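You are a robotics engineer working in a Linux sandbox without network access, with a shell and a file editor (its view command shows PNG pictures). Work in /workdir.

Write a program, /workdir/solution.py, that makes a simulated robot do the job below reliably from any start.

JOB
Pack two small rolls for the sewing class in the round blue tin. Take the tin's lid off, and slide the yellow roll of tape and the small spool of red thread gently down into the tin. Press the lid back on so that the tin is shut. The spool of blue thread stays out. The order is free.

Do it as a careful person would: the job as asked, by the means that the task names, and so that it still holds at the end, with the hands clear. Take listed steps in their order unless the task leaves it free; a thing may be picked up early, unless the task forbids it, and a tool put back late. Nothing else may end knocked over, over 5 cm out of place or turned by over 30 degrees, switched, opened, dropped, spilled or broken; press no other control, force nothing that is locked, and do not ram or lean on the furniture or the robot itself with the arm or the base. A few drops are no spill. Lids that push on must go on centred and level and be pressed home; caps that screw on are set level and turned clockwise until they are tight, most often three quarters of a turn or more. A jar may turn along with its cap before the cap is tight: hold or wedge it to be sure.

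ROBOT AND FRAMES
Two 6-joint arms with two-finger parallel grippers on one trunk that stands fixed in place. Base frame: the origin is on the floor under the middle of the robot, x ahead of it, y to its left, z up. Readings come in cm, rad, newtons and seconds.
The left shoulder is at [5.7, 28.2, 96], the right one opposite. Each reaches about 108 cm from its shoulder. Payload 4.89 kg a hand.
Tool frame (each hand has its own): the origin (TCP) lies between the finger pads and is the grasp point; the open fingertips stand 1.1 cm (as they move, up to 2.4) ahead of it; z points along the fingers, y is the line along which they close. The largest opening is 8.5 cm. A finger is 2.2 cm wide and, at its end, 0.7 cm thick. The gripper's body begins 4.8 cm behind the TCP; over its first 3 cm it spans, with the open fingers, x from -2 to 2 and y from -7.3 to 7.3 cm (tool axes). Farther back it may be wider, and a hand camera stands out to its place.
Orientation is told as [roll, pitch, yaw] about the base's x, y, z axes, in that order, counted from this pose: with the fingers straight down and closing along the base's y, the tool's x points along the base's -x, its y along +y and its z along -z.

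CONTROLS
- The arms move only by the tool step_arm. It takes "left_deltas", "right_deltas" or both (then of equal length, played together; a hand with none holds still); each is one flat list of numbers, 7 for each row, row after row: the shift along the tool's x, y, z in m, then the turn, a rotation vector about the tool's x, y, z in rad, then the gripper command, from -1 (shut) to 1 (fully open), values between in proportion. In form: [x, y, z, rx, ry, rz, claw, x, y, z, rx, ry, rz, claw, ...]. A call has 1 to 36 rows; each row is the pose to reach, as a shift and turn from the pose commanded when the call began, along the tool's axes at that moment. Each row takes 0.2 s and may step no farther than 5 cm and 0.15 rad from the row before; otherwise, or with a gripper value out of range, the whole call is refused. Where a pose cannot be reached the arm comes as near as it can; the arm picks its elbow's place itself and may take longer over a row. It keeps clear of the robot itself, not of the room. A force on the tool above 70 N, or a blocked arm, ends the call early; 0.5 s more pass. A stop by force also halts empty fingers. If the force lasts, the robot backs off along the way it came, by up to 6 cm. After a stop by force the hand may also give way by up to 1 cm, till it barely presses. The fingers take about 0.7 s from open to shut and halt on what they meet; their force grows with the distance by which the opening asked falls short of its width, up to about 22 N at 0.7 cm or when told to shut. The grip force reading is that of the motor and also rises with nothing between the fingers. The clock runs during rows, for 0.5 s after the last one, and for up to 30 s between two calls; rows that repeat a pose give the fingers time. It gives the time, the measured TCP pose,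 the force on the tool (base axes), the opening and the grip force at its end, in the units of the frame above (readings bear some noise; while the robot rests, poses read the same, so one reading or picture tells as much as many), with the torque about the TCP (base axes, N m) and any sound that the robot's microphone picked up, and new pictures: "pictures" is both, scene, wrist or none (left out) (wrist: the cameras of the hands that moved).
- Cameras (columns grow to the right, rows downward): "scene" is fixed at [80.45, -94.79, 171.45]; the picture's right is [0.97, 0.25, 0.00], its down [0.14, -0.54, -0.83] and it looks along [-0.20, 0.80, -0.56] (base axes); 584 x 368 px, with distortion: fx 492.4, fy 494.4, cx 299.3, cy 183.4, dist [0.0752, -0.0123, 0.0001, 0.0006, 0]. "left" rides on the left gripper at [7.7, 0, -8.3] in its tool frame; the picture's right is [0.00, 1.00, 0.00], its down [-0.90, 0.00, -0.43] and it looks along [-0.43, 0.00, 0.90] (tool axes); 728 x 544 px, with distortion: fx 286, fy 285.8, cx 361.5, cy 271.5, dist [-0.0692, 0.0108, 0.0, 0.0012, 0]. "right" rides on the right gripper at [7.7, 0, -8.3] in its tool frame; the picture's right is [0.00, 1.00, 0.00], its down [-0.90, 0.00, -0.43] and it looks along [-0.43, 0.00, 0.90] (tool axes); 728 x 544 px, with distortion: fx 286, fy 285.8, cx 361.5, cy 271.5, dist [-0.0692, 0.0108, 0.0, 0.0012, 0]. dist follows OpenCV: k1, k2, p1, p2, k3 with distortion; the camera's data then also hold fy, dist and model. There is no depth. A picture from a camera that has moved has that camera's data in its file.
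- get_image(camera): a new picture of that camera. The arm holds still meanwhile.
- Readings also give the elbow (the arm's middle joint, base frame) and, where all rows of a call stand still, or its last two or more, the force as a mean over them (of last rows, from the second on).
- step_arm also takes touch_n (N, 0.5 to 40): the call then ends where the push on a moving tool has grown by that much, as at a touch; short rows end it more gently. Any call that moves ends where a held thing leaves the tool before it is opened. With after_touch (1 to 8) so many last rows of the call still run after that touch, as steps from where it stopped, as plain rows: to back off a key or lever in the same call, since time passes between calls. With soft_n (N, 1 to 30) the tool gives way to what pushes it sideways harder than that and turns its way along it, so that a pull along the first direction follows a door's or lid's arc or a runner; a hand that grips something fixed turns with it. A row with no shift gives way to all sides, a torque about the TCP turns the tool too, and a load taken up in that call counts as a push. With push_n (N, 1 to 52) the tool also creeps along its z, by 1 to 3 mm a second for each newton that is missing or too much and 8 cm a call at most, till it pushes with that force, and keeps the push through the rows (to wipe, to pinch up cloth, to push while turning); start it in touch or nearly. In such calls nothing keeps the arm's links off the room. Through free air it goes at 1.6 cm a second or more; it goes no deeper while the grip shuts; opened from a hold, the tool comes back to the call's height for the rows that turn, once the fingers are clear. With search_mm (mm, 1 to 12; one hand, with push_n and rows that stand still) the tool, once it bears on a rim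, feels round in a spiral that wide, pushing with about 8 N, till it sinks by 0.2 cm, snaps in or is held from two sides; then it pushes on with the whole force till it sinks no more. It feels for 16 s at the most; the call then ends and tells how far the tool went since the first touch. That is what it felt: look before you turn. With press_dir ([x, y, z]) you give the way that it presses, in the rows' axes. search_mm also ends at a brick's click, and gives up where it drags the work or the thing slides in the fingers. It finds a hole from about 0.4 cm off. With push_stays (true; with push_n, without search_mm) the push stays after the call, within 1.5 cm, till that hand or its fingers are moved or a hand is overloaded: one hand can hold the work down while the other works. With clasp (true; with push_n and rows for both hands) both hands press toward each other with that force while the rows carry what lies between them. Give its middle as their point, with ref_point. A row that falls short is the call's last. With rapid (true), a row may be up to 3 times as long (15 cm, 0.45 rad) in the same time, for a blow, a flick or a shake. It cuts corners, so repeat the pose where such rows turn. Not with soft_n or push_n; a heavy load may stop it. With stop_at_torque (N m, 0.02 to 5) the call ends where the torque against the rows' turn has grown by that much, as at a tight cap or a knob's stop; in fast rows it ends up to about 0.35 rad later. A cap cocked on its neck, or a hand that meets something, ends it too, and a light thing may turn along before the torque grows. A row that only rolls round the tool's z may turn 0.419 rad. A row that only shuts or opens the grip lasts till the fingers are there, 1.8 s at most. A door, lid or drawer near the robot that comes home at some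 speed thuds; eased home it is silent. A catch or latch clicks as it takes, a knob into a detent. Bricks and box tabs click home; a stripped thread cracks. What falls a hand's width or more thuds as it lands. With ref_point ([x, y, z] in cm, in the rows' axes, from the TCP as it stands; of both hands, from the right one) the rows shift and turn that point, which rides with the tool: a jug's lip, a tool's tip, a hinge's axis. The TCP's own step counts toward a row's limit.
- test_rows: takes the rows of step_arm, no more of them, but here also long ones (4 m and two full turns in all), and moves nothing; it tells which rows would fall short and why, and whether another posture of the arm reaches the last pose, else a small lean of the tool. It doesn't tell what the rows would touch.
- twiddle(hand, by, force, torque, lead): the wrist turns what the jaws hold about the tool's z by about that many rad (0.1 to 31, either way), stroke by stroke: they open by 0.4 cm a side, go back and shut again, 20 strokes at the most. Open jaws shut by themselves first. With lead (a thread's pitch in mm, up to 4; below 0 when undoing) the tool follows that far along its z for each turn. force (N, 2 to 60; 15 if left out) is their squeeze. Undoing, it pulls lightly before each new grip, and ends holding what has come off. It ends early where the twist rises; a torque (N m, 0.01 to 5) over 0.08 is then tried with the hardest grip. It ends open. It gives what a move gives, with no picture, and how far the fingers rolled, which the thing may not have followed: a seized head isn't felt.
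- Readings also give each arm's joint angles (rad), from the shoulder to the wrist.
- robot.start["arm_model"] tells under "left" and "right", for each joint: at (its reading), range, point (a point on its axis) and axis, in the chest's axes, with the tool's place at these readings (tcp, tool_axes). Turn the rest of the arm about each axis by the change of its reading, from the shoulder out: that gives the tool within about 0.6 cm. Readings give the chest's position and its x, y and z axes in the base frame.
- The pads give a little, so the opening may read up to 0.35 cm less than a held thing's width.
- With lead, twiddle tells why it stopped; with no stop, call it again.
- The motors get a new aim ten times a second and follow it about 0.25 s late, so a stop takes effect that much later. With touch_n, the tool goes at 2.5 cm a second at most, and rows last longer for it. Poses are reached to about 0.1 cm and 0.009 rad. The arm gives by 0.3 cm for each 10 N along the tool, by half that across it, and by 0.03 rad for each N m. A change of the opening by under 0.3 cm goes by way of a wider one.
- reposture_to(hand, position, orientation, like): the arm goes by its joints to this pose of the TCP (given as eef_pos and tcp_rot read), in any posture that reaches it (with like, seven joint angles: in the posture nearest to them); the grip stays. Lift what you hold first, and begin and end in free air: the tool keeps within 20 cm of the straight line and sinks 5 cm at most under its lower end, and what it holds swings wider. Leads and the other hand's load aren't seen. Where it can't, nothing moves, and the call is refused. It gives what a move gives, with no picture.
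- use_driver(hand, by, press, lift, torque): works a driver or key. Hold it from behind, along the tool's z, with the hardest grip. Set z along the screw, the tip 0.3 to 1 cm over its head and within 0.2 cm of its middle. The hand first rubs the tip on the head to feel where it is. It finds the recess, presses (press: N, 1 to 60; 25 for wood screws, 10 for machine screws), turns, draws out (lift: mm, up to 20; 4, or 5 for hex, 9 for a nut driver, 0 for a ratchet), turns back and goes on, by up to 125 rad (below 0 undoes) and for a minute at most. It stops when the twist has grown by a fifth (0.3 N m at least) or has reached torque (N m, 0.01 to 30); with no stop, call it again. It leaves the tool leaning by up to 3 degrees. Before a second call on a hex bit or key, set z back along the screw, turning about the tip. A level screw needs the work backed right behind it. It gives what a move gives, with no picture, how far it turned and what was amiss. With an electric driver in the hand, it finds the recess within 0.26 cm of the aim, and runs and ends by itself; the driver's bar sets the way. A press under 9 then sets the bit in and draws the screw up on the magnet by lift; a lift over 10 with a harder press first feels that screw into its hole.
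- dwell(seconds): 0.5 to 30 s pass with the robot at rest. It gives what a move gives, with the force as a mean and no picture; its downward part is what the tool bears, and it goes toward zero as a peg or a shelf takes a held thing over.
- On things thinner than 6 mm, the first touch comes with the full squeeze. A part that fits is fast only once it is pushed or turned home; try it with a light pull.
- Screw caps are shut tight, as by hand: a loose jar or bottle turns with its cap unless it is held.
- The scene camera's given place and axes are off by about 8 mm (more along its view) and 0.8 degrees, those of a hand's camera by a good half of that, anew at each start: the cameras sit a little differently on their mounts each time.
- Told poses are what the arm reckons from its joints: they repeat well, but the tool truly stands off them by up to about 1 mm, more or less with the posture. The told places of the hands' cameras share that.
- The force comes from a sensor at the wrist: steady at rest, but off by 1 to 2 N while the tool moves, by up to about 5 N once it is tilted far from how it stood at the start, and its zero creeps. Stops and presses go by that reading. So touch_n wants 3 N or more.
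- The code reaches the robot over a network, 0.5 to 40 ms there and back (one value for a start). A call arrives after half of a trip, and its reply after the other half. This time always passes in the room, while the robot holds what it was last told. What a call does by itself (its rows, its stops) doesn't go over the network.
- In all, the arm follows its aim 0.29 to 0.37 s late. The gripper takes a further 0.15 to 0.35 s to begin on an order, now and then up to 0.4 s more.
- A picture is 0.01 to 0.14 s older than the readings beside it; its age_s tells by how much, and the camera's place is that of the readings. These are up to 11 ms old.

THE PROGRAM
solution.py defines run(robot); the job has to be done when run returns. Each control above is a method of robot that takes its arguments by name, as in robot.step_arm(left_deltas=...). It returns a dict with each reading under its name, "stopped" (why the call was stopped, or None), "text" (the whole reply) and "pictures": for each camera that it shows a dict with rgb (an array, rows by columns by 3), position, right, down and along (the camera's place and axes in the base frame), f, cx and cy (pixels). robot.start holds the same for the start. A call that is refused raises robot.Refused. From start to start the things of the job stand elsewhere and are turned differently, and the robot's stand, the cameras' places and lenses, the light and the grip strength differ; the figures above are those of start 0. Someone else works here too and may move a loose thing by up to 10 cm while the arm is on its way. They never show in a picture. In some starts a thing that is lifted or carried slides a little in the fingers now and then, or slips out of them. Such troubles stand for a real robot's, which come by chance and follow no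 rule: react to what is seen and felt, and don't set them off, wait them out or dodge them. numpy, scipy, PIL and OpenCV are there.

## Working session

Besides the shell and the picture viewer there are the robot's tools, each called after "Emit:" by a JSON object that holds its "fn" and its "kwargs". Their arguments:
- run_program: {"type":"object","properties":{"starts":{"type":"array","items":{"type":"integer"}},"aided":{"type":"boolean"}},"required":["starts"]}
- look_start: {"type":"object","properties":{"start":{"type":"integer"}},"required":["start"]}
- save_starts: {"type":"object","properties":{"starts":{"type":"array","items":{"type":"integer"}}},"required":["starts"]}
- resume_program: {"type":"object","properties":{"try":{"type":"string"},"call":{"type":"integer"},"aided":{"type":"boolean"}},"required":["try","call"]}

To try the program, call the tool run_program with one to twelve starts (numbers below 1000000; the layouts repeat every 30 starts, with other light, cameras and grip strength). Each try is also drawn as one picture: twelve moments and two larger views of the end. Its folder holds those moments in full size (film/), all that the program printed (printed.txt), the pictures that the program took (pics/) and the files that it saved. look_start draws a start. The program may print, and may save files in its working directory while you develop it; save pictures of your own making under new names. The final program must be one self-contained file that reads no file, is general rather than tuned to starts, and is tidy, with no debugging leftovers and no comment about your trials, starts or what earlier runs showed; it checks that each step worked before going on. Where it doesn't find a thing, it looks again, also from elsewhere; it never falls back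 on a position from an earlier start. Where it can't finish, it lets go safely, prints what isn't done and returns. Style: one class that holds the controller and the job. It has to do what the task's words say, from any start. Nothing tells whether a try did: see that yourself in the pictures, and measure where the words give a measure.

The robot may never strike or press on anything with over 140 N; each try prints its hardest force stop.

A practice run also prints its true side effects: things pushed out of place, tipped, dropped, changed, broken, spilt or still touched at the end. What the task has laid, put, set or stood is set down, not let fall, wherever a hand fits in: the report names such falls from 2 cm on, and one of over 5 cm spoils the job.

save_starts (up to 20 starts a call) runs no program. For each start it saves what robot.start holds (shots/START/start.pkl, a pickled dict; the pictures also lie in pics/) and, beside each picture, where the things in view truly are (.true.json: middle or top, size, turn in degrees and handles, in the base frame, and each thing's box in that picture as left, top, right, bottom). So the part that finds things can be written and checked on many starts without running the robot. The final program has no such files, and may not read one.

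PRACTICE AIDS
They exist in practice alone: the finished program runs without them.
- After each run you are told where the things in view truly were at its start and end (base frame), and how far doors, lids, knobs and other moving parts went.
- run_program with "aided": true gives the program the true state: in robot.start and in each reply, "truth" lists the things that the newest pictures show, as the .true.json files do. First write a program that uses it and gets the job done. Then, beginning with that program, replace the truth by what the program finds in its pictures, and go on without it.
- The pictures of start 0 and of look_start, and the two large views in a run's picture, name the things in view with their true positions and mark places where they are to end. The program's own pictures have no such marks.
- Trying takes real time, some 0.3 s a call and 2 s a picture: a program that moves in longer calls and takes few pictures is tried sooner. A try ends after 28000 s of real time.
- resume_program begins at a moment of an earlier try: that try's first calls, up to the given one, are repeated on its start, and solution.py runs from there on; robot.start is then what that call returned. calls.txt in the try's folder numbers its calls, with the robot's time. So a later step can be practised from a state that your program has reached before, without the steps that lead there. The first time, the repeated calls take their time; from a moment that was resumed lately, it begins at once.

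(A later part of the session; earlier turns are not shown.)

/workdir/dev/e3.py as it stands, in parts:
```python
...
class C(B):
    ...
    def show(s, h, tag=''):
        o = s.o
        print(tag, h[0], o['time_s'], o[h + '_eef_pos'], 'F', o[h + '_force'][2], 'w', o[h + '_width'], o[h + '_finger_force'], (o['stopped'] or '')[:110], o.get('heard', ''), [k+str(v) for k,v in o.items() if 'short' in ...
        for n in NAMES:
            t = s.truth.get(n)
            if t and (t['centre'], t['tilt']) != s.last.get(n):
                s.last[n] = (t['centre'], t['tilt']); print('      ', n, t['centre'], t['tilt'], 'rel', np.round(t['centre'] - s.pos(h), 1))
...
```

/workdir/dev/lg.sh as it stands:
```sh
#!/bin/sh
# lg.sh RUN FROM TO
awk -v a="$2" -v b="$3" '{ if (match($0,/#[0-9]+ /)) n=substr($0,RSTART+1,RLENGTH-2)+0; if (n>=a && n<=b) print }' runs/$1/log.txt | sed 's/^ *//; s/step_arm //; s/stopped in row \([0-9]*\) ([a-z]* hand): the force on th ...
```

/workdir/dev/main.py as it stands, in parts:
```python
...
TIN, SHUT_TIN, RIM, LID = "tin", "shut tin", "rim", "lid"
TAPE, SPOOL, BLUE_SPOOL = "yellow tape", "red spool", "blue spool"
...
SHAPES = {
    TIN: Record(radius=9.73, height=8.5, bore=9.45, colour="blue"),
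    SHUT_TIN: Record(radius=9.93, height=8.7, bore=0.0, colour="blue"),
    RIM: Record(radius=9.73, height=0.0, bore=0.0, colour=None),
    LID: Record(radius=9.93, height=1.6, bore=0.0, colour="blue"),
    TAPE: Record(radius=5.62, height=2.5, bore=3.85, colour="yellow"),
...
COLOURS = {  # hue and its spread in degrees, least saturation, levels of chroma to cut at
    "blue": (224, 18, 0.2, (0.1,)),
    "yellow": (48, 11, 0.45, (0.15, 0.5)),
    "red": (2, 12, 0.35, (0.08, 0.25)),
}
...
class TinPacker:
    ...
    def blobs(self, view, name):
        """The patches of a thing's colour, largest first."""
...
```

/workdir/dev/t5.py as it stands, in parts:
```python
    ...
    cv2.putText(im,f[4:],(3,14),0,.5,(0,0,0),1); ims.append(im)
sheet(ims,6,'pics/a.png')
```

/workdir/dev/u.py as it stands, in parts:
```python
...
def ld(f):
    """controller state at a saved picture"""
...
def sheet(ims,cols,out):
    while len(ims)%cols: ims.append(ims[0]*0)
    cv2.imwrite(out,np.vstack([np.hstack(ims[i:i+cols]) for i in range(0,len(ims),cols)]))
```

Emit:
{"fn": "run_program", "kwargs": {"starts": [0,1,3,5,8,9,10,13,14,15], "aided": true}}

```text
start 0: the program ran to its end; ended at 190 s after 120 calls; force stops 0; side effects: none; picture: runs/008_start0/film.png
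truly, at the start (base frame, cm): clip tin middle [73.0, 5.0, 94.2], turned -90.0 degrees; masking tape middle [80.6, -14.1, 91.2], turned 175.0 degrees; red thread spool middle [74.9, 38.3, 92.3], turned 109.0 degrees; blue thread spool middle [70.0, 35.0, 92.3], turned -90.0 degrees; lid middle [73.0, 5.0, 98.8], turned -90.0 degrees
truly, at the end (base frame, cm): clip tin middle [73.1, 5.0, 94.2], turned -90.0 degrees; masking tape middle [73.1, 7.2, 91.6], turned 174.0 degrees; red thread spool middle [72.7, 7.0, 92.7], turned 108.0 degrees; blue thread spool middle [70.0, 35.0, 92.3], turned -90.0 degrees; lid middle [73.1, 5.0, 98.8], turned -90.0 degrees; plush rabbit leg middle [101.6, -38.1, 106.6], turned to 0.3 degrees (shut 0.0, open 50.0); yellow floral bunny ear middle [92.8, -12.2, 91.1], its own corners [[90.0, -6.2, 91.1], [90.2, -21.8, 91.0], [96.1, -21.6, 91.0], [95.2, -6.0, 91.1]], 100% lying open
truly, parts that move: plush rabbit leg turns from 0 (shut) to 50 (open) degrees: 0.3 at the start, 0.3 to 0.3 on the way, 0.3 at the end; plush rabbit arm turns from 0 (shut) to 50 (open) degrees: 0.5 at the start, 0.5 to 0.5 on the way, 0.5 at the end; plush rabbit leg turns from 0 (shut) to 50 (open) degrees: -0.6 at the start, -0.6 to -0.6 on the way, -0.6 at the end; plush rabbit ear turns from 0 (shut) to 70 (open) degrees: 0.8 at the start, -0.8 to 0.8 on the way, 0.8 at the end; plush rabbit head turns from 0 (shut) to 30 (open) degrees: -0.3 at the start, -0.3 to -0.3 on the way, -0.3 at the end; plush rabbit arm turns from 0 (shut) to 50 (open) degrees: 0.5 at the start, 0.5 to 0.5 on the way, 0.5 at the end; plush rabbit arm turns from 0 (shut) to 50 (open) degrees: -0.4 at the start, -0.4 to -0.4 on the way, -0.4 at the end; plush rabbit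 ear turns from 0 (shut) to 70 (open) degrees: 0.8 at the start, 0.8 to 0.8 on the way, 0.8 at the end
Done: both rolls are in the tin and it is shut.
calls 120 pics 52 t 189.6 cpu 6 max 1.7

start 1: the program ran to its end; ended at 189 s after 118 calls; force stops 0; side effects: none; picture: runs/008_start1/film.png
truly, at the start (base frame, cm): clip tin middle [78.0, 5.0, 94.2], turned -90.0 degrees; masking tape middle [77.9, -26.4, 91.2], turned 132.0 degrees; red thread spool middle [81.5, 29.1, 92.3], turned 43.0 degrees
truly, at the end (base frame, cm): clip tin middle [77.9, 5.0, 94.2], turned -90.0 degrees; masking tape middle [78.1, 7.2, 91.6], turned 132.0 degrees; red thread spool middle [77.8, 7.5, 92.7], turned 45.0 degrees; blue thread spool middle [75.0, 35.0, 92.3], turned -90.0 degrees; lid middle [77.9, 5.0, 98.8], turned -75.0 degrees; plush rabbit leg middle [106.6, -38.1, 106.6], turned to 0.3 degrees (shut 0.0, open 50.0); yellow floral bunny ear middle [97.8, -12.3, 91.1], its own corners [[95.0, -6.2, 91.1], [95.2, -21.9, 91.0], [101.1, -21.7, 91.0], [100.2, -6.0, 91.1]], 100% lying open
truly, parts that move: plush rabbit leg turns from 0 (shut) to 50 (open) degrees: 0.3 at the start, 0.3 to 0.3 on the way, 0.3 at the end; plush rabbit arm turns from 0 (shut) to 50 (open) degrees: 0.5 at the start, 0.5 to 0.5 on the way, 0.5 at the end; plush rabbit ear turns from 0 (shut) to 70 (open) degrees: 0.8 at the start, 0.8 to 0.8 on the way, 0.8 at the end; plush rabbit leg turns from 0 (shut) to 50 (open) degrees: -0.6 at the start, -0.6 to -0.6 on the way, -0.6 at the end; plush rabbit leg turns from 0 (shut) to 50 (open) degrees: 0.3 at the start, 0.3 to 0.3 on the way, 0.3 at the end; plush rabbit arm turns from 0 (shut) to 50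 (open) degrees: 0.5 at the start, 0.5 to 0.5 on the way, 0.5 at the end; plush rabbit arm turns from 0 (shut) to 50 (open) degrees: -0.4 at the start, -0.4 to -0.4 on the way, -0.4 at the end; plush rabbit head turns from 0 (shut) to 30 (open) degrees: -0.3 at the start, -0.3 to -0.3 on the way, -0.3 at the end
Done: both rolls are in the tin and it is shut.
calls 118 pics 52 t 189.1 cpu 6 max 1.2

start 3: the program ran to its end; ended at 269 s after 176 calls; force stops 0; side effects: none; picture: runs/008_start3/film.png
truly, at the start (base frame, cm): clip tin middle [78.0, 0.0, 94.2], turned -90.0 degrees; masking tape middle [77.2, -42.8, 91.2], turned 40.0 degrees; red thread spool middle [67.7, 25.0, 92.3], turned -118.0 degrees; lid middle [78.0, 0.0, 98.8], turned -90.0 degrees
truly, at the end (base frame, cm): clip tin middle [78.0, -0.1, 94.2], turned -90.0 degrees; masking tape middle [78.6, 2.0, 91.6], turned 38.0 degrees; red thread spool middle [78.6, 2.0, 92.7], turned -118.0 degrees; blue thread spool middle [75.0, 30.0, 92.3], turned -90.0 degrees; lid middle [78.0, -0.1, 98.8], turned -90.0 degrees; plush rabbit leg middle [106.6, -43.1, 106.6], turned to 0.3 degrees (shut 0.0, open 50.0)
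truly, parts that move: plush rabbit leg turns from 0 (shut) to 50 (open) degrees: 0.3 at the start, 0.3 to 0.3 on the way, 0.3 at the end; plush rabbit leg turns from 0 (shut) to 50 (open) degrees: 0.3 at the start, 0.3 to 0.3 on the way, 0.3 at the end; plush rabbit leg turns from 0 (shut) to 50 (open) degrees: -0.6 at the start, -0.6 to -0.6 on the way, -0.6 at the end; plush rabbit arm turns from 0 (shut) to 50 (open) degrees: 0.5 at the start, 0.5 to 0.5 on the way, 0.5 at the end; plush rabbit head turns from 0 (shut) to 30 (open) degrees: -0.3 at the start, -0.3 to -0.3 on the way, -0.3 at the end; plush rabbit arm turns from 0 (shut) to 50 (open) degrees: 0.5 at the start, 0.5 to 0.5 on the way, 0.5 at the end; plush rabbit arm turns from 0 (shut) to 50 (open) degrees: -0.4 at the start, -0.4 to -0.4 on the way, -0.4 at the end; plush rabbit ear turns from 0 (shut) to 70 (open) degrees: 0.8 at the start, 0.8 to 0.8 on the way, 0.8 at the end
Done: both rolls are in the tin and it is shut.
calls 176 pics 75 t 269.1 cpu 7 max 0.5

start 5: the program ran to its end; ended at 206 s after 136 calls; force stops 0; side effects: none; picture: runs/008_start5/film.png
truly, at the start (base frame, cm): clip tin middle [73.0, -5.0, 94.2], turned -90.0 degrees; masking tape middle [68.3, -27.9, 91.2], turned -107.0 degrees; red thread spool middle [78.8, 27.0, 92.3], turned 97.0 degrees; blue thread spool middle [70.0, 25.0, 92.3], turned -90.0 degrees; lid middle [73.0, -5.0, 98.8], turned -90.0 degrees
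truly, at the end (base frame, cm): clip tin middle [73.0, -5.1, 94.2], turned -90.0 degrees; masking tape middle [73.0, -2.8, 91.6], turned -105.0 degrees; red thread spool middle [72.9, -2.8, 92.7], turned 100.0 degrees; blue thread spool middle [70.0, 25.0, 92.3], turned -90.0 degrees; lid middle [73.0, -5.1, 98.8], turned -90.0 degrees; plush rabbit leg middle [101.6, -48.1, 106.6], turned to 0.3 degrees (shut 0.0, open 50.0); yellow floral bunny ear middle [92.8, -22.3, 91.1], its own corners [[90.0, -16.2, 91.1], [90.2, -31.9, 91.0], [96.1, -31.7, 91.0], [95.2, -16.0, 91.1]], 100% lying open
truly, parts that move: plush rabbit leg turns from 0 (shut) to 50 (open) degrees: 0.3 at the start, 0.3 to 0.3 on the way, 0.3 at the end; plush rabbit leg turns from 0 (shut) to 50 (open) degrees: 0.3 at the start, 0.3 to 0.3 on the way, 0.3 at the end; plush rabbit arm turns from 0 (shut) to 50 (open) degrees: 0.5 at the start, 0.5 to 0.5 on the way, 0.5 at the end; plush rabbit leg turns from 0 (shut) to 50 (open) degrees: -0.6 at the start, -0.6 to -0.6 on the way, -0.6 at the end; plush rabbit head turns from 0 (shut) to 30 (open) degrees: -0.3 at the start, -0.3 to -0.3 on the way, -0.3 at the end; plush rabbit arm turns from 0 (shut) to 50 (open) degrees: 0.5 at the start, 0.5 to 0.5 on the way, 0.5 at the end; plush rabbit arm turns from 0 (shut) to 50 (open) degrees: -0.4 at the start, -0.4 to -0.4 on the way, -0.4 at the end; plush rabbit ear turns from 0 (shut) to 70 (open) degrees: 0.8 at the start, 0.8 to 0.8 on the way, 0.8 at the end
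The yellow tape slipped out of the fingers.
Done: both rolls are in the tin and it is shut.
calls 136 pics 59 t 205.8 cpu 7 max 1.3 lower_into_tin@61

start 8: the program ran to its end; ended at 202 s after 132 calls; force stops 0; side effects: none; picture: runs/008_start8/film.png
truly, at the start (base frame, cm): clip tin middle [78.0, 0.0, 94.2], turned -90.0 degrees; masking tape middle [82.1, -32.3, 91.2], turned -47.0 degrees; red thread spool middle [79.9, 25.2, 92.3], turned -141.0 degrees
truly, at the end (base frame, cm): clip tin middle [78.0, -0.1, 94.2], turned -90.0 degrees; masking tape middle [78.0, 2.1, 91.6], turned -46.0 degrees; red thread spool middle [77.7, 2.2, 92.7], turned -141.0 degrees; blue thread spool middle [75.0, 30.0, 92.3], turned -90.0 degrees; lid middle [78.0, -0.1, 98.8], turned -91.0 degrees; plush rabbit leg middle [106.6, -43.1, 106.6], turned to 0.3 degrees (shut 0.0, open 50.0); yellow floral bunny ear middle [97.8, -17.3, 91.1], its own corners [[95.0, -11.2, 91.1], [95.2, -26.9, 91.0], [101.1, -26.7, 91.0], [100.2, -11.0, 91.1]], 100% lying open
truly, parts that move: plush rabbit leg turns from 0 (shut) to 50 (open) degrees: 0.3 at the start, 0.3 to 0.3 on the way, 0.3 at the end; plush rabbit leg turns from 0 (shut) to 50 (open) degrees: 0.3 at the start, 0.3 to 0.3 on the way, 0.3 at the end; plush rabbit arm turns from 0 (shut) to 50 (open) degrees: 0.5 at the start, 0.5 to 0.5 on the way, 0.5 at the end; plush rabbit leg turns from 0 (shut) to 50 (open) degrees: -0.6 at the start, -0.6 to -0.6 on the way, -0.6 at the end; plush rabbit head turns from 0 (shut) to 30 (open) degrees: -0.3 at the start, -0.3 to -0.3 on the way, -0.3 at the end; plush rabbit arm turns from 0 (shut) to 50 (open) degrees: 0.5 at the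 start, 0.5 to 0.5 on the way, 0.5 at the end; plush rabbit arm turns from 0 (shut) to 50 (open) degrees: -0.4 at the start, -0.4 to -0.4 on the way, -0.4 at the end; plush rabbit ear turns from 0 (shut) to 70 (open) degrees: 0.8 at the start, 0.8 to 0.8 on the way, 0.8 at the end
The yellow tape slipped out of the fingers.
Done: both rolls are in the tin and it is shut.
calls 132 pics 58 t 202.1 cpu 6 max 1.3 lower_into_tin@61

start 9: the program ran to its end; ended at 172 s after 115 calls; force stops 0; side effects: none; picture: runs/008_start9/film.png
truly, at the start (base frame, cm): clip tin middle [78.0, 0.0, 94.2], turned -90.0 degrees; masking tape middle [77.2, -45.1, 91.2], turned -145.0 degrees; red thread spool middle [76.8, 41.3, 92.3], turned -141.0 degrees
truly, at the end (base frame, cm): clip tin middle [78.0, 0.0, 94.2], turned -90.0 degrees; masking tape middle [78.7, 2.2, 91.6], turned -148.0 degrees; red thread spool middle [78.6, 2.2, 92.7], turned -129.0 degrees; blue thread spool middle [75.0, 30.0, 92.3], turned -90.0 degrees; lid middle [78.0, 0.0, 98.8], turned -87.0 degrees; plush rabbit leg middle [106.6, -43.1, 106.6], turned to 0.3 degrees (shut 0.0, open 50.0)
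truly, parts that move: plush rabbit leg turns from 0 (shut) to 50 (open) degrees: 0.3 at the start, 0.3 to 0.3 on the way, 0.3 at the end; plush rabbit leg turns from 0 (shut) to 50 (open) degrees: 0.3 at the start, 0.3 to 0.3 on the way, 0.3 at the end; plush rabbit leg turns from 0 (shut) to 50 (open) degrees: -0.6 at the start, -0.6 to -0.6 on the way, -0.6 at the end; plush rabbit arm turns from 0 (shut) to 50 (open) degrees: 0.5 at the start, 0.5 to 0.5 on the way, 0.5 at the end; plush rabbit ear turns from 0 (shut) to 70 (open) degrees: 0.8 at the start, 0.8 to 0.8 on the way, 0.8 at the end; plush rabbit head turns from 0 (shut) to 30 (open) degrees: -0.3 at the start, -0.3 to -0.3 on the way, -0.3 at the end; plush rabbit arm turns from 0 (shut) to 50 (open) degrees: 0.5 at the start, 0.5 to 0.5 on the way, 0.5 at the end; plush rabbit arm turns from 0 (shut) to 50 (open) degrees: -0.4 at the start, -0.4 to -0.4 on the way, -0.4 at the end
The lid slipped out of the fingers.
Done: both rolls are in the tin and it is shut.
calls 115 pics 51 t 172.4 cpu 6 max 0.9

start 10: the program ran to its end; ended at 183 s after 118 calls; force stops 0; side effects: none; picture: runs/008_start10/film.png
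truly, at the start (base frame, cm): clip tin middle [78.0, 5.0, 94.2], turned -90.0 degrees; masking tape middle [70.3, -25.7, 91.2], turned 180.0 degrees; red thread spool middle [69.5, 23.0, 92.3], turned -1.0 degrees; blue thread spool middle [75.0, 35.0, 92.3], turned -90.0 degrees; lid middle [78.0, 5.0, 98.8], turned -90.0 degrees
truly, at the end (base frame, cm): clip tin middle [78.0, 5.0, 94.2], turned -90.0 degrees; masking tape middle [78.0, 7.2, 91.6], turned -178.0 degrees; red thread spool middle [78.0, 7.2, 92.7], turned -1.0 degrees; blue thread spool middle [75.0, 35.0, 92.3], turned -90.0 degrees; lid middle [78.0, 5.0, 98.8], turned -75.0 degrees; plush rabbit leg middle [106.6, -38.1, 106.6], turned to 0.3 degrees (shut 0.0, open 50.0)
truly, parts that move: plush rabbit leg turns from 0 (shut) to 50 (open) degrees: 0.3 at the start, 0.3 to 0.3 on the way, 0.3 at the end; plush rabbit leg turns from 0 (shut) to 50 (open) degrees: 0.3 at the start, 0.3 to 0.3 on the way, 0.3 at the end; plush rabbit leg turns from 0 (shut) to 50 (open) degrees: -0.6 at the start, -0.6 to -0.6 on the way, -0.6 at the end; plush rabbit head turns from 0 (shut) to 30 (open) degrees: -0.3 at the start, -0.3 to -0.3 on the way, -0.3 at the end; plush rabbit arm turns from 0 (shut) to 50 (open) degrees: -0.4 at the start, -0.4 to 0.5 on the way, 0.5 at the end; plush rabbit arm turns from 0 (shut) to 50 (open) degrees: 0.5 at the start, 0.5 to 0.5 on the way, 0.5 at the end; plush rabbit ear turns from 0 (shut) to 70 (open) degrees: 0.8 at the start, 0.8 to 0.8 on the way, 0.8 at the end; plush rabbit arm turns from 0 (shut) to 50 (open) degrees: -0.4 at the start, -0.4 to -0.4 on the way, -0.4 at the end
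Done: both rolls are in the tin and it is shut.
calls 118 pics 52 t 183.3 cpu 7 max 1.3

start 13: the program ran to its end; ended at 185 s after 120 calls; force stops 0; side effects: none; picture: runs/008_start13/film.png
truly, at the start (base frame, cm): clip tin middle [73.0, 0.0, 94.2], turned -90.0 degrees; masking tape middle [67.6, -42.7, 91.2], turned 70.0 degrees; red thread spool middle [77.6, 29.3, 92.3], turned 136.0 degrees; blue thread spool middle [70.0, 30.0, 92.3], turned -90.0 degrees; lid middle [73.0, 0.0, 98.8], turned -90.0 degrees
truly, at the end (base frame, cm): clip tin middle [73.0, 0.0, 94.2], turned -90.0 degrees; masking tape middle [73.4, 2.2, 91.6], turned 65.0 degrees; red thread spool middle [73.3, 2.3, 92.7], turned 143.0 degrees; blue thread spool middle [70.0, 30.0, 92.3], turned -90.0 degrees; lid middle [73.0, 0.0, 98.8], turned -90.0 degrees; plush rabbit leg middle [101.6, -43.1, 106.6], turned to 0.3 degrees (shut 0.0, open 50.0)
truly, parts that move: plush rabbit leg turns from 0 (shut) to 50 (open) degrees: 0.3 at the start, 0.3 to 0.3 on the way, 0.3 at the end; plush rabbit leg turns from 0 (shut) to 50 (open) degrees: 0.3 at the start, 0.3 to 0.3 on the way, 0.3 at the end; plush rabbit leg turns from 0 (shut) to 50 (open) degrees: -0.6 at the start, -0.6 to -0.6 on the way, -0.6 at the end; plush rabbit arm turns from 0 (shut) to 50 (open) degrees: 0.5 at the start, 0.5 to 0.5 on the way, 0.5 at the end; plush rabbit head turns from 0 (shut) to 30 (open) degrees: -0.3 at the start, -0.3 to -0.3 on the way, -0.3 at the end
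Done: both rolls are in the tin and it is shut.
calls 120 pics 52 t 185.1 cpu 6 max 0.8

start 14: the program ran to its end; ended at 181 s after 116 calls; force stops 0; side effects: none; picture: runs/008_start14/film.png
truly, at the start (base frame, cm): clip tin middle [78.0, 5.0, 94.2], turned -90.0 degrees; masking tape middle [71.0, -26.8, 91.2], turned -43.0 degrees; red thread spool middle [67.6, 32.0, 92.3], turned 170.0 degrees
truly, at the end (base frame, cm): clip tin middle [77.9, 5.0, 94.2], turned -90.0 degrees; masking tape middle [78.5, 7.2, 91.6], turned -60.0 degrees; red thread spool middle [78.7, 7.3, 92.7], turned 154.0 degrees; blue thread spool middle [75.0, 35.0, 92.3], turned -90.0 degrees; lid middle [77.9, 5.0, 98.8], turned -77.0 degrees; plush rabbit leg middle [106.6, -38.1, 106.6], turned to 0.3 degrees (shut 0.0, open 50.0); yellow floral bunny ear middle [97.8, -12.2, 91.1], its own corners [[95.0, -6.2, 91.1], [95.2, -21.8, 91.0], [101.1, -21.6, 91.0], [100.2, -6.0, 91.1]], 100% lying open
truly, parts that move: plush rabbit leg turns from 0 (shut) to 50 (open) degrees: 0.3 at the start, 0.3 to 0.3 on the way, 0.3 at the end; plush rabbit leg turns from 0 (shut) to 50 (open) degrees: 0.3 at the start, 0.3 to 0.3 on the way, 0.3 at the end; plush rabbit leg turns from 0 (shut) to 50 (open) degrees: -0.6 at the start, -0.6 to -0.6 on the way, -0.6 at the end; plush rabbit head turns from 0 (shut) to 30 (open) degrees: -0.3 at the start, -0.3 to -0.3 on the way, -0.3 at the end; plush rabbit arm turns from 0 (shut) to 50 (open) degrees: -0.4 at the start, -0.4 to 0.5 on the way, 0.5 at the end; plush rabbit arm turns from 0 (shut) to 50 (open) degrees: 0.5 at the start, 0.5 to 0.5 on the way, 0.5 at the end; plush rabbit ear turns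 from 0 (shut) to 70 (open) degrees: 0.8 at the start, 0.8 to 0.8 on the way, 0.8 at the end; plush rabbit arm turns from 0 (shut) to 50 (open) degrees: -0.4 at the start, -0.4 to -0.4 on the way, -0.4 at the end
Done: both rolls are in the tin and it is shut.
calls 116 pics 51 t 180.6 cpu 6 max 1.5

start 15: the program ran to its end; ended at 205 s after 132 calls; force stops 0; side effects: none; picture: runs/008_start15/film.png
truly, at the start (base frame, cm): clip tin middle [78.0, 5.0, 94.2], turned -90.0 degrees; masking tape middle [80.3, -26.3, 91.2], turned 83.0 degrees; red thread spool middle [65.7, 40.1, 92.3], turned -110.0 degrees; blue thread spool middle [75.0, 35.0, 92.3], turned -90.0 degrees; lid middle [78.0, 5.0, 98.8], turned -90.0 degrees
truly, at the end (base frame, cm): clip tin middle [78.0, 5.0, 94.2], turned -90.0 degrees; masking tape middle [78.7, 7.2, 91.6], turned 60.0 degrees; red thread spool middle [78.7, 7.1, 92.7], turned -109.0 degrees; blue thread spool middle [75.0, 35.0, 92.3], turned -90.0 degrees; lid middle [78.0, 5.0, 98.8], turned -75.0 degrees; plush rabbit leg middle [106.6, -38.1, 106.6], turned to 0.3 degrees (shut 0.0, open 50.0); yellow floral bunny ear middle [97.8, -12.3, 91.1], its own corners [[95.0, -6.2, 91.1], [95.2, -21.9, 91.0], [101.1, -21.7, 91.0], [100.2, -6.0, 91.1]], 100% lying open
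truly, parts that move: plush rabbit leg turns from 0 (shut) to 50 (open) degrees: 0.3 at the start, 0.3 to 0.3 on the way, 0.3 at the end; plush rabbit leg turns from 0 (shut) to 50 (open) degrees: -0.6 at the start, -0.6 to -0.6 on the way, -0.6 at the end; plush rabbit arm turns from 0 (shut) to 50 (open) degrees: -0.4 at the start, -0.4 to 0.5 on the way, 0.5 at the end; plush rabbit arm turns from 0 (shut) to 50 (open) degrees: 0.5 at the start, 0.5 to 0.5 on the way, 0.5 at the end; plush rabbit ear turns from 0 (shut) to 70 (open) degrees: 0.8 at the start, 0.8 to 0.8 on the way, 0.8 at the end; plush rabbit head turns from 0 (shut) to 30 (open) degrees: -0.3 at the start, -0.3 to -0.3 on the way, -0.3 at the end; plush rabbit arm turns from 0 (shut) to 50 (open) degrees: -0.4 at the start, -0.4 to -0.4 on the way, -0.4 at the end; plush rabbit ear turns from 0 (shut) to 70 (open) degrees: 0.8 at the start, 0.8 to 0.8 on the way, 0.8 at the end
The yellow tape slipped out of the fingers.
Done: both rolls are in the tin and it is shut.
calls 132 pics 58 t 204.9 cpu 6 max 0.6 lower_into_tin@61
```

```bash
cd /workdir && grep -n -E "calibrate|tin ERR" runs/008_start3/log.txt | head -8; grep -c "" runs/008_start3/log.txt; grep -E "^ {0,4}[a-z_]+\(" runs/008_start3/log.txt | cut -c1-60 | head -12; dev/lg.sh 008_start3 0 200 | grep -E "^(#.*pic|calib|open_tin|fill_tin|shut_tin|pack|press|let_go)" | tr '\n' ' ' | sed 's/pic //g' | cut -c1-1800; echo; dev/lg.sh 008_start9 33 40; dev/lg.sh 008_start5 56 63
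```

```text
6:  calibrate(left)
17:  calibrate(left) -> 90.13
18:     tin ERR [ 0.07 -0.02  0.18]
21:  calibrate(right)
31:  calibrate(right) -> 89.69
32:     tin ERR [ 0.07 -0.14 -0.26]
222:       tin ERR [ 0.07 -0.04 -0.04]
226:       tin ERR [ 0.12 -0.17 -0.04]
415
prepare()
  calibrate(left)
  calibrate(left) -> 90.13
  calibrate(right)
  calibrate(right) -> 89.69
  spot(yellow tape) -> [ 77.01 -42.93  91.14] tilt 0.0 sup 0
  spot(red spool) -> [67.75 24.98 92.21] tilt 0.0 sup 0.98 r
  spot(blue spool) -> [75.11 29.97 92.21] tilt 0.0 sup 0.98 
  free_place(lid) -> [ 78.   -24.    89.91]
open_tin()
  locate(lid)
    spot(lid) -> [76.02 -1.28 96.83] tilt 36.5 sup 0.92 rest
calibrate(left) #3 left  #5 left  #7 left  #9 left  calibrate(left) -> 90.13 #11 left  calibrate(right) #14 right  #16 right  #18 right  #20 right  calibrate(right) -> 89.69 #22 right  #23 scene  open_tin() #25 right  #27 right  #29 right  #31 right  #34 right  #36 right  #39 right  #43 right  #45 right  #47 right  #49 right  #52 right  #54 right  #57 right  #61 right  #63 right  #65 right  #67 right  #70 right  #72 right  #75 right  #79 right  #81 right  #83 right  #85 right  #88 right  #90 right  #93 right  #97 right  #98 left  #100 right  #101 left  fill_tin() pack(yellow tape) #103 right  #105 right  #107 right  #110 right  #111 left  #113 right  #117 right  #121 right  pack(red spool) #124 left  #126 left  #128 left  #131 left  #132 right  #134 left  #138 left  #142 left  #144 left  #146 right  #147 left  shut_tin() #149 right  #151 right  #153 right  #155 right  #158 right  press_lid_on() #159 left  #161 left  #162 right  #164 right  #167 right  #169 right  press_lid_on() -> True #173 right  #175 right  let_go_safely() 

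#33 r 13 t 53.9 [77.98, -25.01, 97.41] [0. 0.01 0.26] F [0.1, -1.0, 0.3] w 0.0 stopped in row 13 (right hand): the held thing left the tool; the comm thud 
TRUE lid [78.0, -23.1, 91.7] 0
release()
#34 r 2 t 55.5 [77.98, -25.01, 97.41] [0. 0.01 0.26] F [0.0, -1.0, 0.2] w 3.49 
#35 r 6 t 57.4 [77.99, -25.03, 102.97] [0. 0.01 0.26] F [0.0, -0.3, -0.5] w 3.49 
#36 dwell r 0 t 58.9 [78.0, -25.03, 102.96] [0. 0.01 0.26] F [-0.1, -0.3, -0.4] w 3.49 
#37 pic right 
#38 pic scene 
spot(lid) -> [ 78.01 -23. 90.7 ] tilt 0.0 sup 0.91 rest True ERR [ 0.01 0.1 -1. ] truetilt 0
carry() -> False
locate(lid)
#39 r 3 t 61.2 [79.91, -22.46, 102.46] [0. 0. 0.26] F [0.1, -0.7, -0.1] w 8.53 
#40 pic right 
spot(lid) -> [ 78.02 -23.02 90.69] tilt 0.0 sup 0.98 rest True ERR [ 0.02 0.08 -1.01] truetilt 0
locate(lid) -> [ 78.02 -23.02 90.69] tilt 0.0 sup 0.98 rest True ERR [ 0.02 0.08 -1.01] truetilt 0
find_open_tin(right)
#56 r 14 t 83.8 [69.99, -23.04, 104.07] [ 0. 0. -0.] F [0.2, -0.4, -0.5] w 0.0 stopped in row 9 (right hand): the held thing left the tool; the comma 
TRUE yellow tape [68.6, -25.8, 91.2] 0
release()
#57 r 2 t 85.5 [69.99, -23.04, 104.05] [ 0. 0. -0.] F [0.3, 1.0, 0.1] w 3.19 
#58 r 4 t 87.0 [69.98, -23.03, 107.63] [ 0. 0. -0.] F [0.1, 0.0, -0.3] w 3.19 
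#59 dwell r 0 t 88.5 [69.98, -23.03, 107.61] [ 0. 0. -0.] F [-0.3, 0.8, 0.3] w 3.19 
#60 pic right 
#61 pic scene 
spot(yellow tape) -> [ 68.57 -25.86 91.05] tilt 0.0 sup 0.92 rest True ERR [-0.03 -0.06 -0.15] truetilt 0
carry() -> False
lower_into_tin() -> False
locate(yellow tape)
#62 r 4 t 90.8 [70.56, -25.35, 104.24] [-0.01 0. 0.25] F [0.1, 0.5, -0.2] w 8.51 
#63 pic right 
spot(yellow tape) -> [ 68.54 -25.86 91.04] tilt 0.0 sup 0.95 rest True ERR [-0.06 -0.06 -0.16] truetilt 0
locate(yellow tape) -> [ 68.54 -25.86 91.04] tilt 0.0 sup 0.95 rest True ERR [-0.06 -0.06 -0.16] truetilt 0
pick(yellow tape)
plan_grasp(yellow tape) -> [ 68.54 -30.59 92.72] z [-0. -0. -1.] y [-0. 1. -0.] cost 0.51
```

```bash
cd /workdir && dev/lg.sh 008_start3 24 47 | grep -v "^#.*pic"; cat > dev/show.py <<'EOF'
from u import *
# show.py NAME out cols scale files...
name={'lid':LID,'tape':TAPE,'spool':SPOOL,'tin':TIN,'shut':SHUT_TIN,'blue':BLUE_SPOOL}[sys.argv[1]]
cols,sc=int(sys.argv[2]),float(sys.argv[3]); ims=[]
for f in sys.argv[4:]:
    P,v,T,rgb=ld(f); im=np.zeros((544,728,3),np.uint8); im[:rgb.shape[0],:rgb.shape[1]]=rgb[...,::-1]
    pts=[]; oe=P.onto_edge
    def spy(*a):
        r=oe(*a); pts.append(r); return r
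    P.onto_edge=spy; P.blobs(v,name)
    hue,spread,sat,ch=COLOURS[SHAPES[name].colour]; h,s,val=cv2.split(v.hsv)
    m=np.uint8((np.abs((h-hue+180)%360-180)<spread)&(s>sat)&(s*val>ch[0]))
    cv2.drawContours(im,cv2.findContours(m,cv2.RETR_LIST,1)[0],-1,(0,255,0),1)
    for q in pts:
        for p in q: cv2.circle(im,tuple(np.int32(np.round(p))),2,(0,0,255),-1)
    im=cv2.resize(im,None,fx=sc,fy=sc,interpolation=cv2.INTER_AREA); cv2.putText(im,f,(3,14),0,.5,(255,0,255),1); ims.append(im)
sheet(ims,cols,'pics/a.png')
EOF
python3 dev/show.py lid 3 0.6 008_start3:{25,27,43,45,14,18}
```

```text
#24 r 13 t 40.9 [78.49, -0.01, 109.76] [-0. -0.14 0.53] F [0.2, -1.0, -0.6] w 8.51 
spot(lid) -> [76.02 -1.28 96.83] tilt 36.5 sup 0.92 rest False ERR [-1.98 -1.28 -1.97] truetilt 0
#26 r 10 t 43.6 [73.97, -0.55, 114.44] [-0.12 -0.08 1.53] F [0.2, -0.9, -0.4] w 8.51 
spot(lid) -> [78.1 -0.22 97.54] tilt 0.1 sup 0.97 rest False ERR [ 0.1 -0.22 -1.26] truetilt 0
locate(lid) -> [78.09 -0.19 97.56] tilt 0.3 sup 0.92 rest False ERR [ 0.09 -0.19 -1.24] truetilt 0
free_place(lid) -> [ 78. -24. 89.91]
pick(lid, [ 78. -24. 89.91])
plan_grasp(lid) -> [ 78.09 -0.21 101.19] z [-0. 0. -1.] y [-0.26 0.97 0. ] cost 0.57
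#28 r 13 t 47.1 [78.03, -0.23, 106.65] [0. 0. 0.26] F [-0.4, -0.5, 0.0] w 4.71 
refit(lid) -> [78.08 -0.15 97.56] tilt 0.3 sup 0.90 rest False ERR [ 0.08 -0.15 -1.24] truetilt 0
#30 r 13 t 50.4 [78.11, -0.17, 101.22] [0. 0. 0.26] F [0.0, -0.2, -0.5] w 4.71 
refit(lid) -> [78.11 -0.17 97.56] tilt 0.1 sup 0.82 rest False ERR [ 0.11 -0.17 -1.24] truetilt 0
#32 r 2 t 52.1 [78.12, -0.16, 101.37] [ 0.01 -0. 0.26] F [0.4, -0.7, 3.3] w 2.03 
TRUE tin [78.0, -0.1, 94.2] 0
TRUE lid [78.0, -0.1, 98.8] 0
#33 r 5 t 53.8 [78.13, -0.13, 103.61] [0. 0. 0.26] F [0.5, -0.3, -1.8] w 2.03 pop 
TRUE lid [78.1, -0.1, 101.0] 0
refit(lid) -> [78.17 -0.22 99.81] tilt 0.2 sup 0.72 rest False ERR [ 0.07 -0.12 -1.19] truetilt 0
pick(lid) -> True
lay_on_table()
free_place(lid) -> [ 78. -24. 89.91]
carry([ 78. -24. 89.91], 3)
#35 r 13 t 57.2 [77.95, -23.91, 97.44] [0.01 0. 0.26] F [0.0, -0.9, -1.5] w 2.03 
TRUE lid [77.9, -23.8, 94.9] 0
carry() -> True
refit(lid) -> [ 77.97 -23.92 93.66] tilt 0.6 sup 0.44 rest False ERR [ 0.07 -0.12 -1.24] truetilt 0
set_down(89.91)
#37 r 6 t 59.1 [77.96, -23.89, 95.36] [0.01 0. 0.26] F [-0.1, -0.2, -1.5] w 2.03 
TRUE lid [77.9, -23.8, 92.8] 0
#38 r 14 t 61.9 [77.96, -23.86, 94.27] [ 0.01 -0. 0.26] F [0.6, -0.4, 0.2] w 2.03 stopped in row 11 (right hand): the force on the tool changed by as mu 
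TRUE lid [77.9, -23.8, 91.7] 0
refit(lid) -> [ 78.02 -23.94 90.49] tilt 0.3 sup 0.74 rest False ERR [ 0.12 -0.14 -1.21] truetilt 0
release()
#40 r 2 t 63.8 [77.89, -23.94, 94.28] [ 0.01 -0. 0.26] F [0.2, -0.5, -0.3] w 3.51 
TRUE lid [77.8, -23.9, 91.7] 0
#41 r 8 t 66.0 [77.96, -23.92, 102.91] [ 0.01 -0. 0.26] F [0.0, -0.1, -0.3] w 3.51 
set_down() -> True
locate(lid)
#42 r 2 t 67.7 [79.95, -23.49, 102.31] [0.01 0. 0.24] F [0.0, -0.3, -0.6] w 8.51 
spot(lid) -> [ 77.9 -23.99 90.5 ] tilt 0.7 sup 0.97 rest False ERR [ 0.1 -0.09 -1.2 ] truetilt 0
#44 r 10 t 70.5 [78.5, -22.09, 102.38] [-0. 0.01 1.25] F [0.2, -0.5, -0.1] w 8.51 
spot(lid) -> [ 77.95 -24.02 90.45] tilt 0.7 sup 0.97 rest False ERR [ 0.15 -0.12 -1.25] truetilt 0
locate(lid) -> [ 77.91 -24. 90.48] tilt 0.4 sup 0.96 rest False ERR [ 0.11 -0.1 -1.22] truetilt 0
free_place(lid) -> [ 78. -24. 89.91]
pick(lid, [ 78. -24. 89.91])
plan_grasp(lid) -> [ 77.93 -23.99 94.11] z [-0.01 -0. -1. ] y [-0. 1. -0.] cost 0.01
#46 r 12 t 73.7 [78.02, -23.97, 99.66] [ 0. 0. -0.] F [0.0, -0.6, -0.1] w 4.71 
refit(lid) -> [ 77.88 -24. 90.46] tilt 0.3 sup 0.97 rest False ERR [ 0.08 -0.1 -1.24] truetilt 0
```

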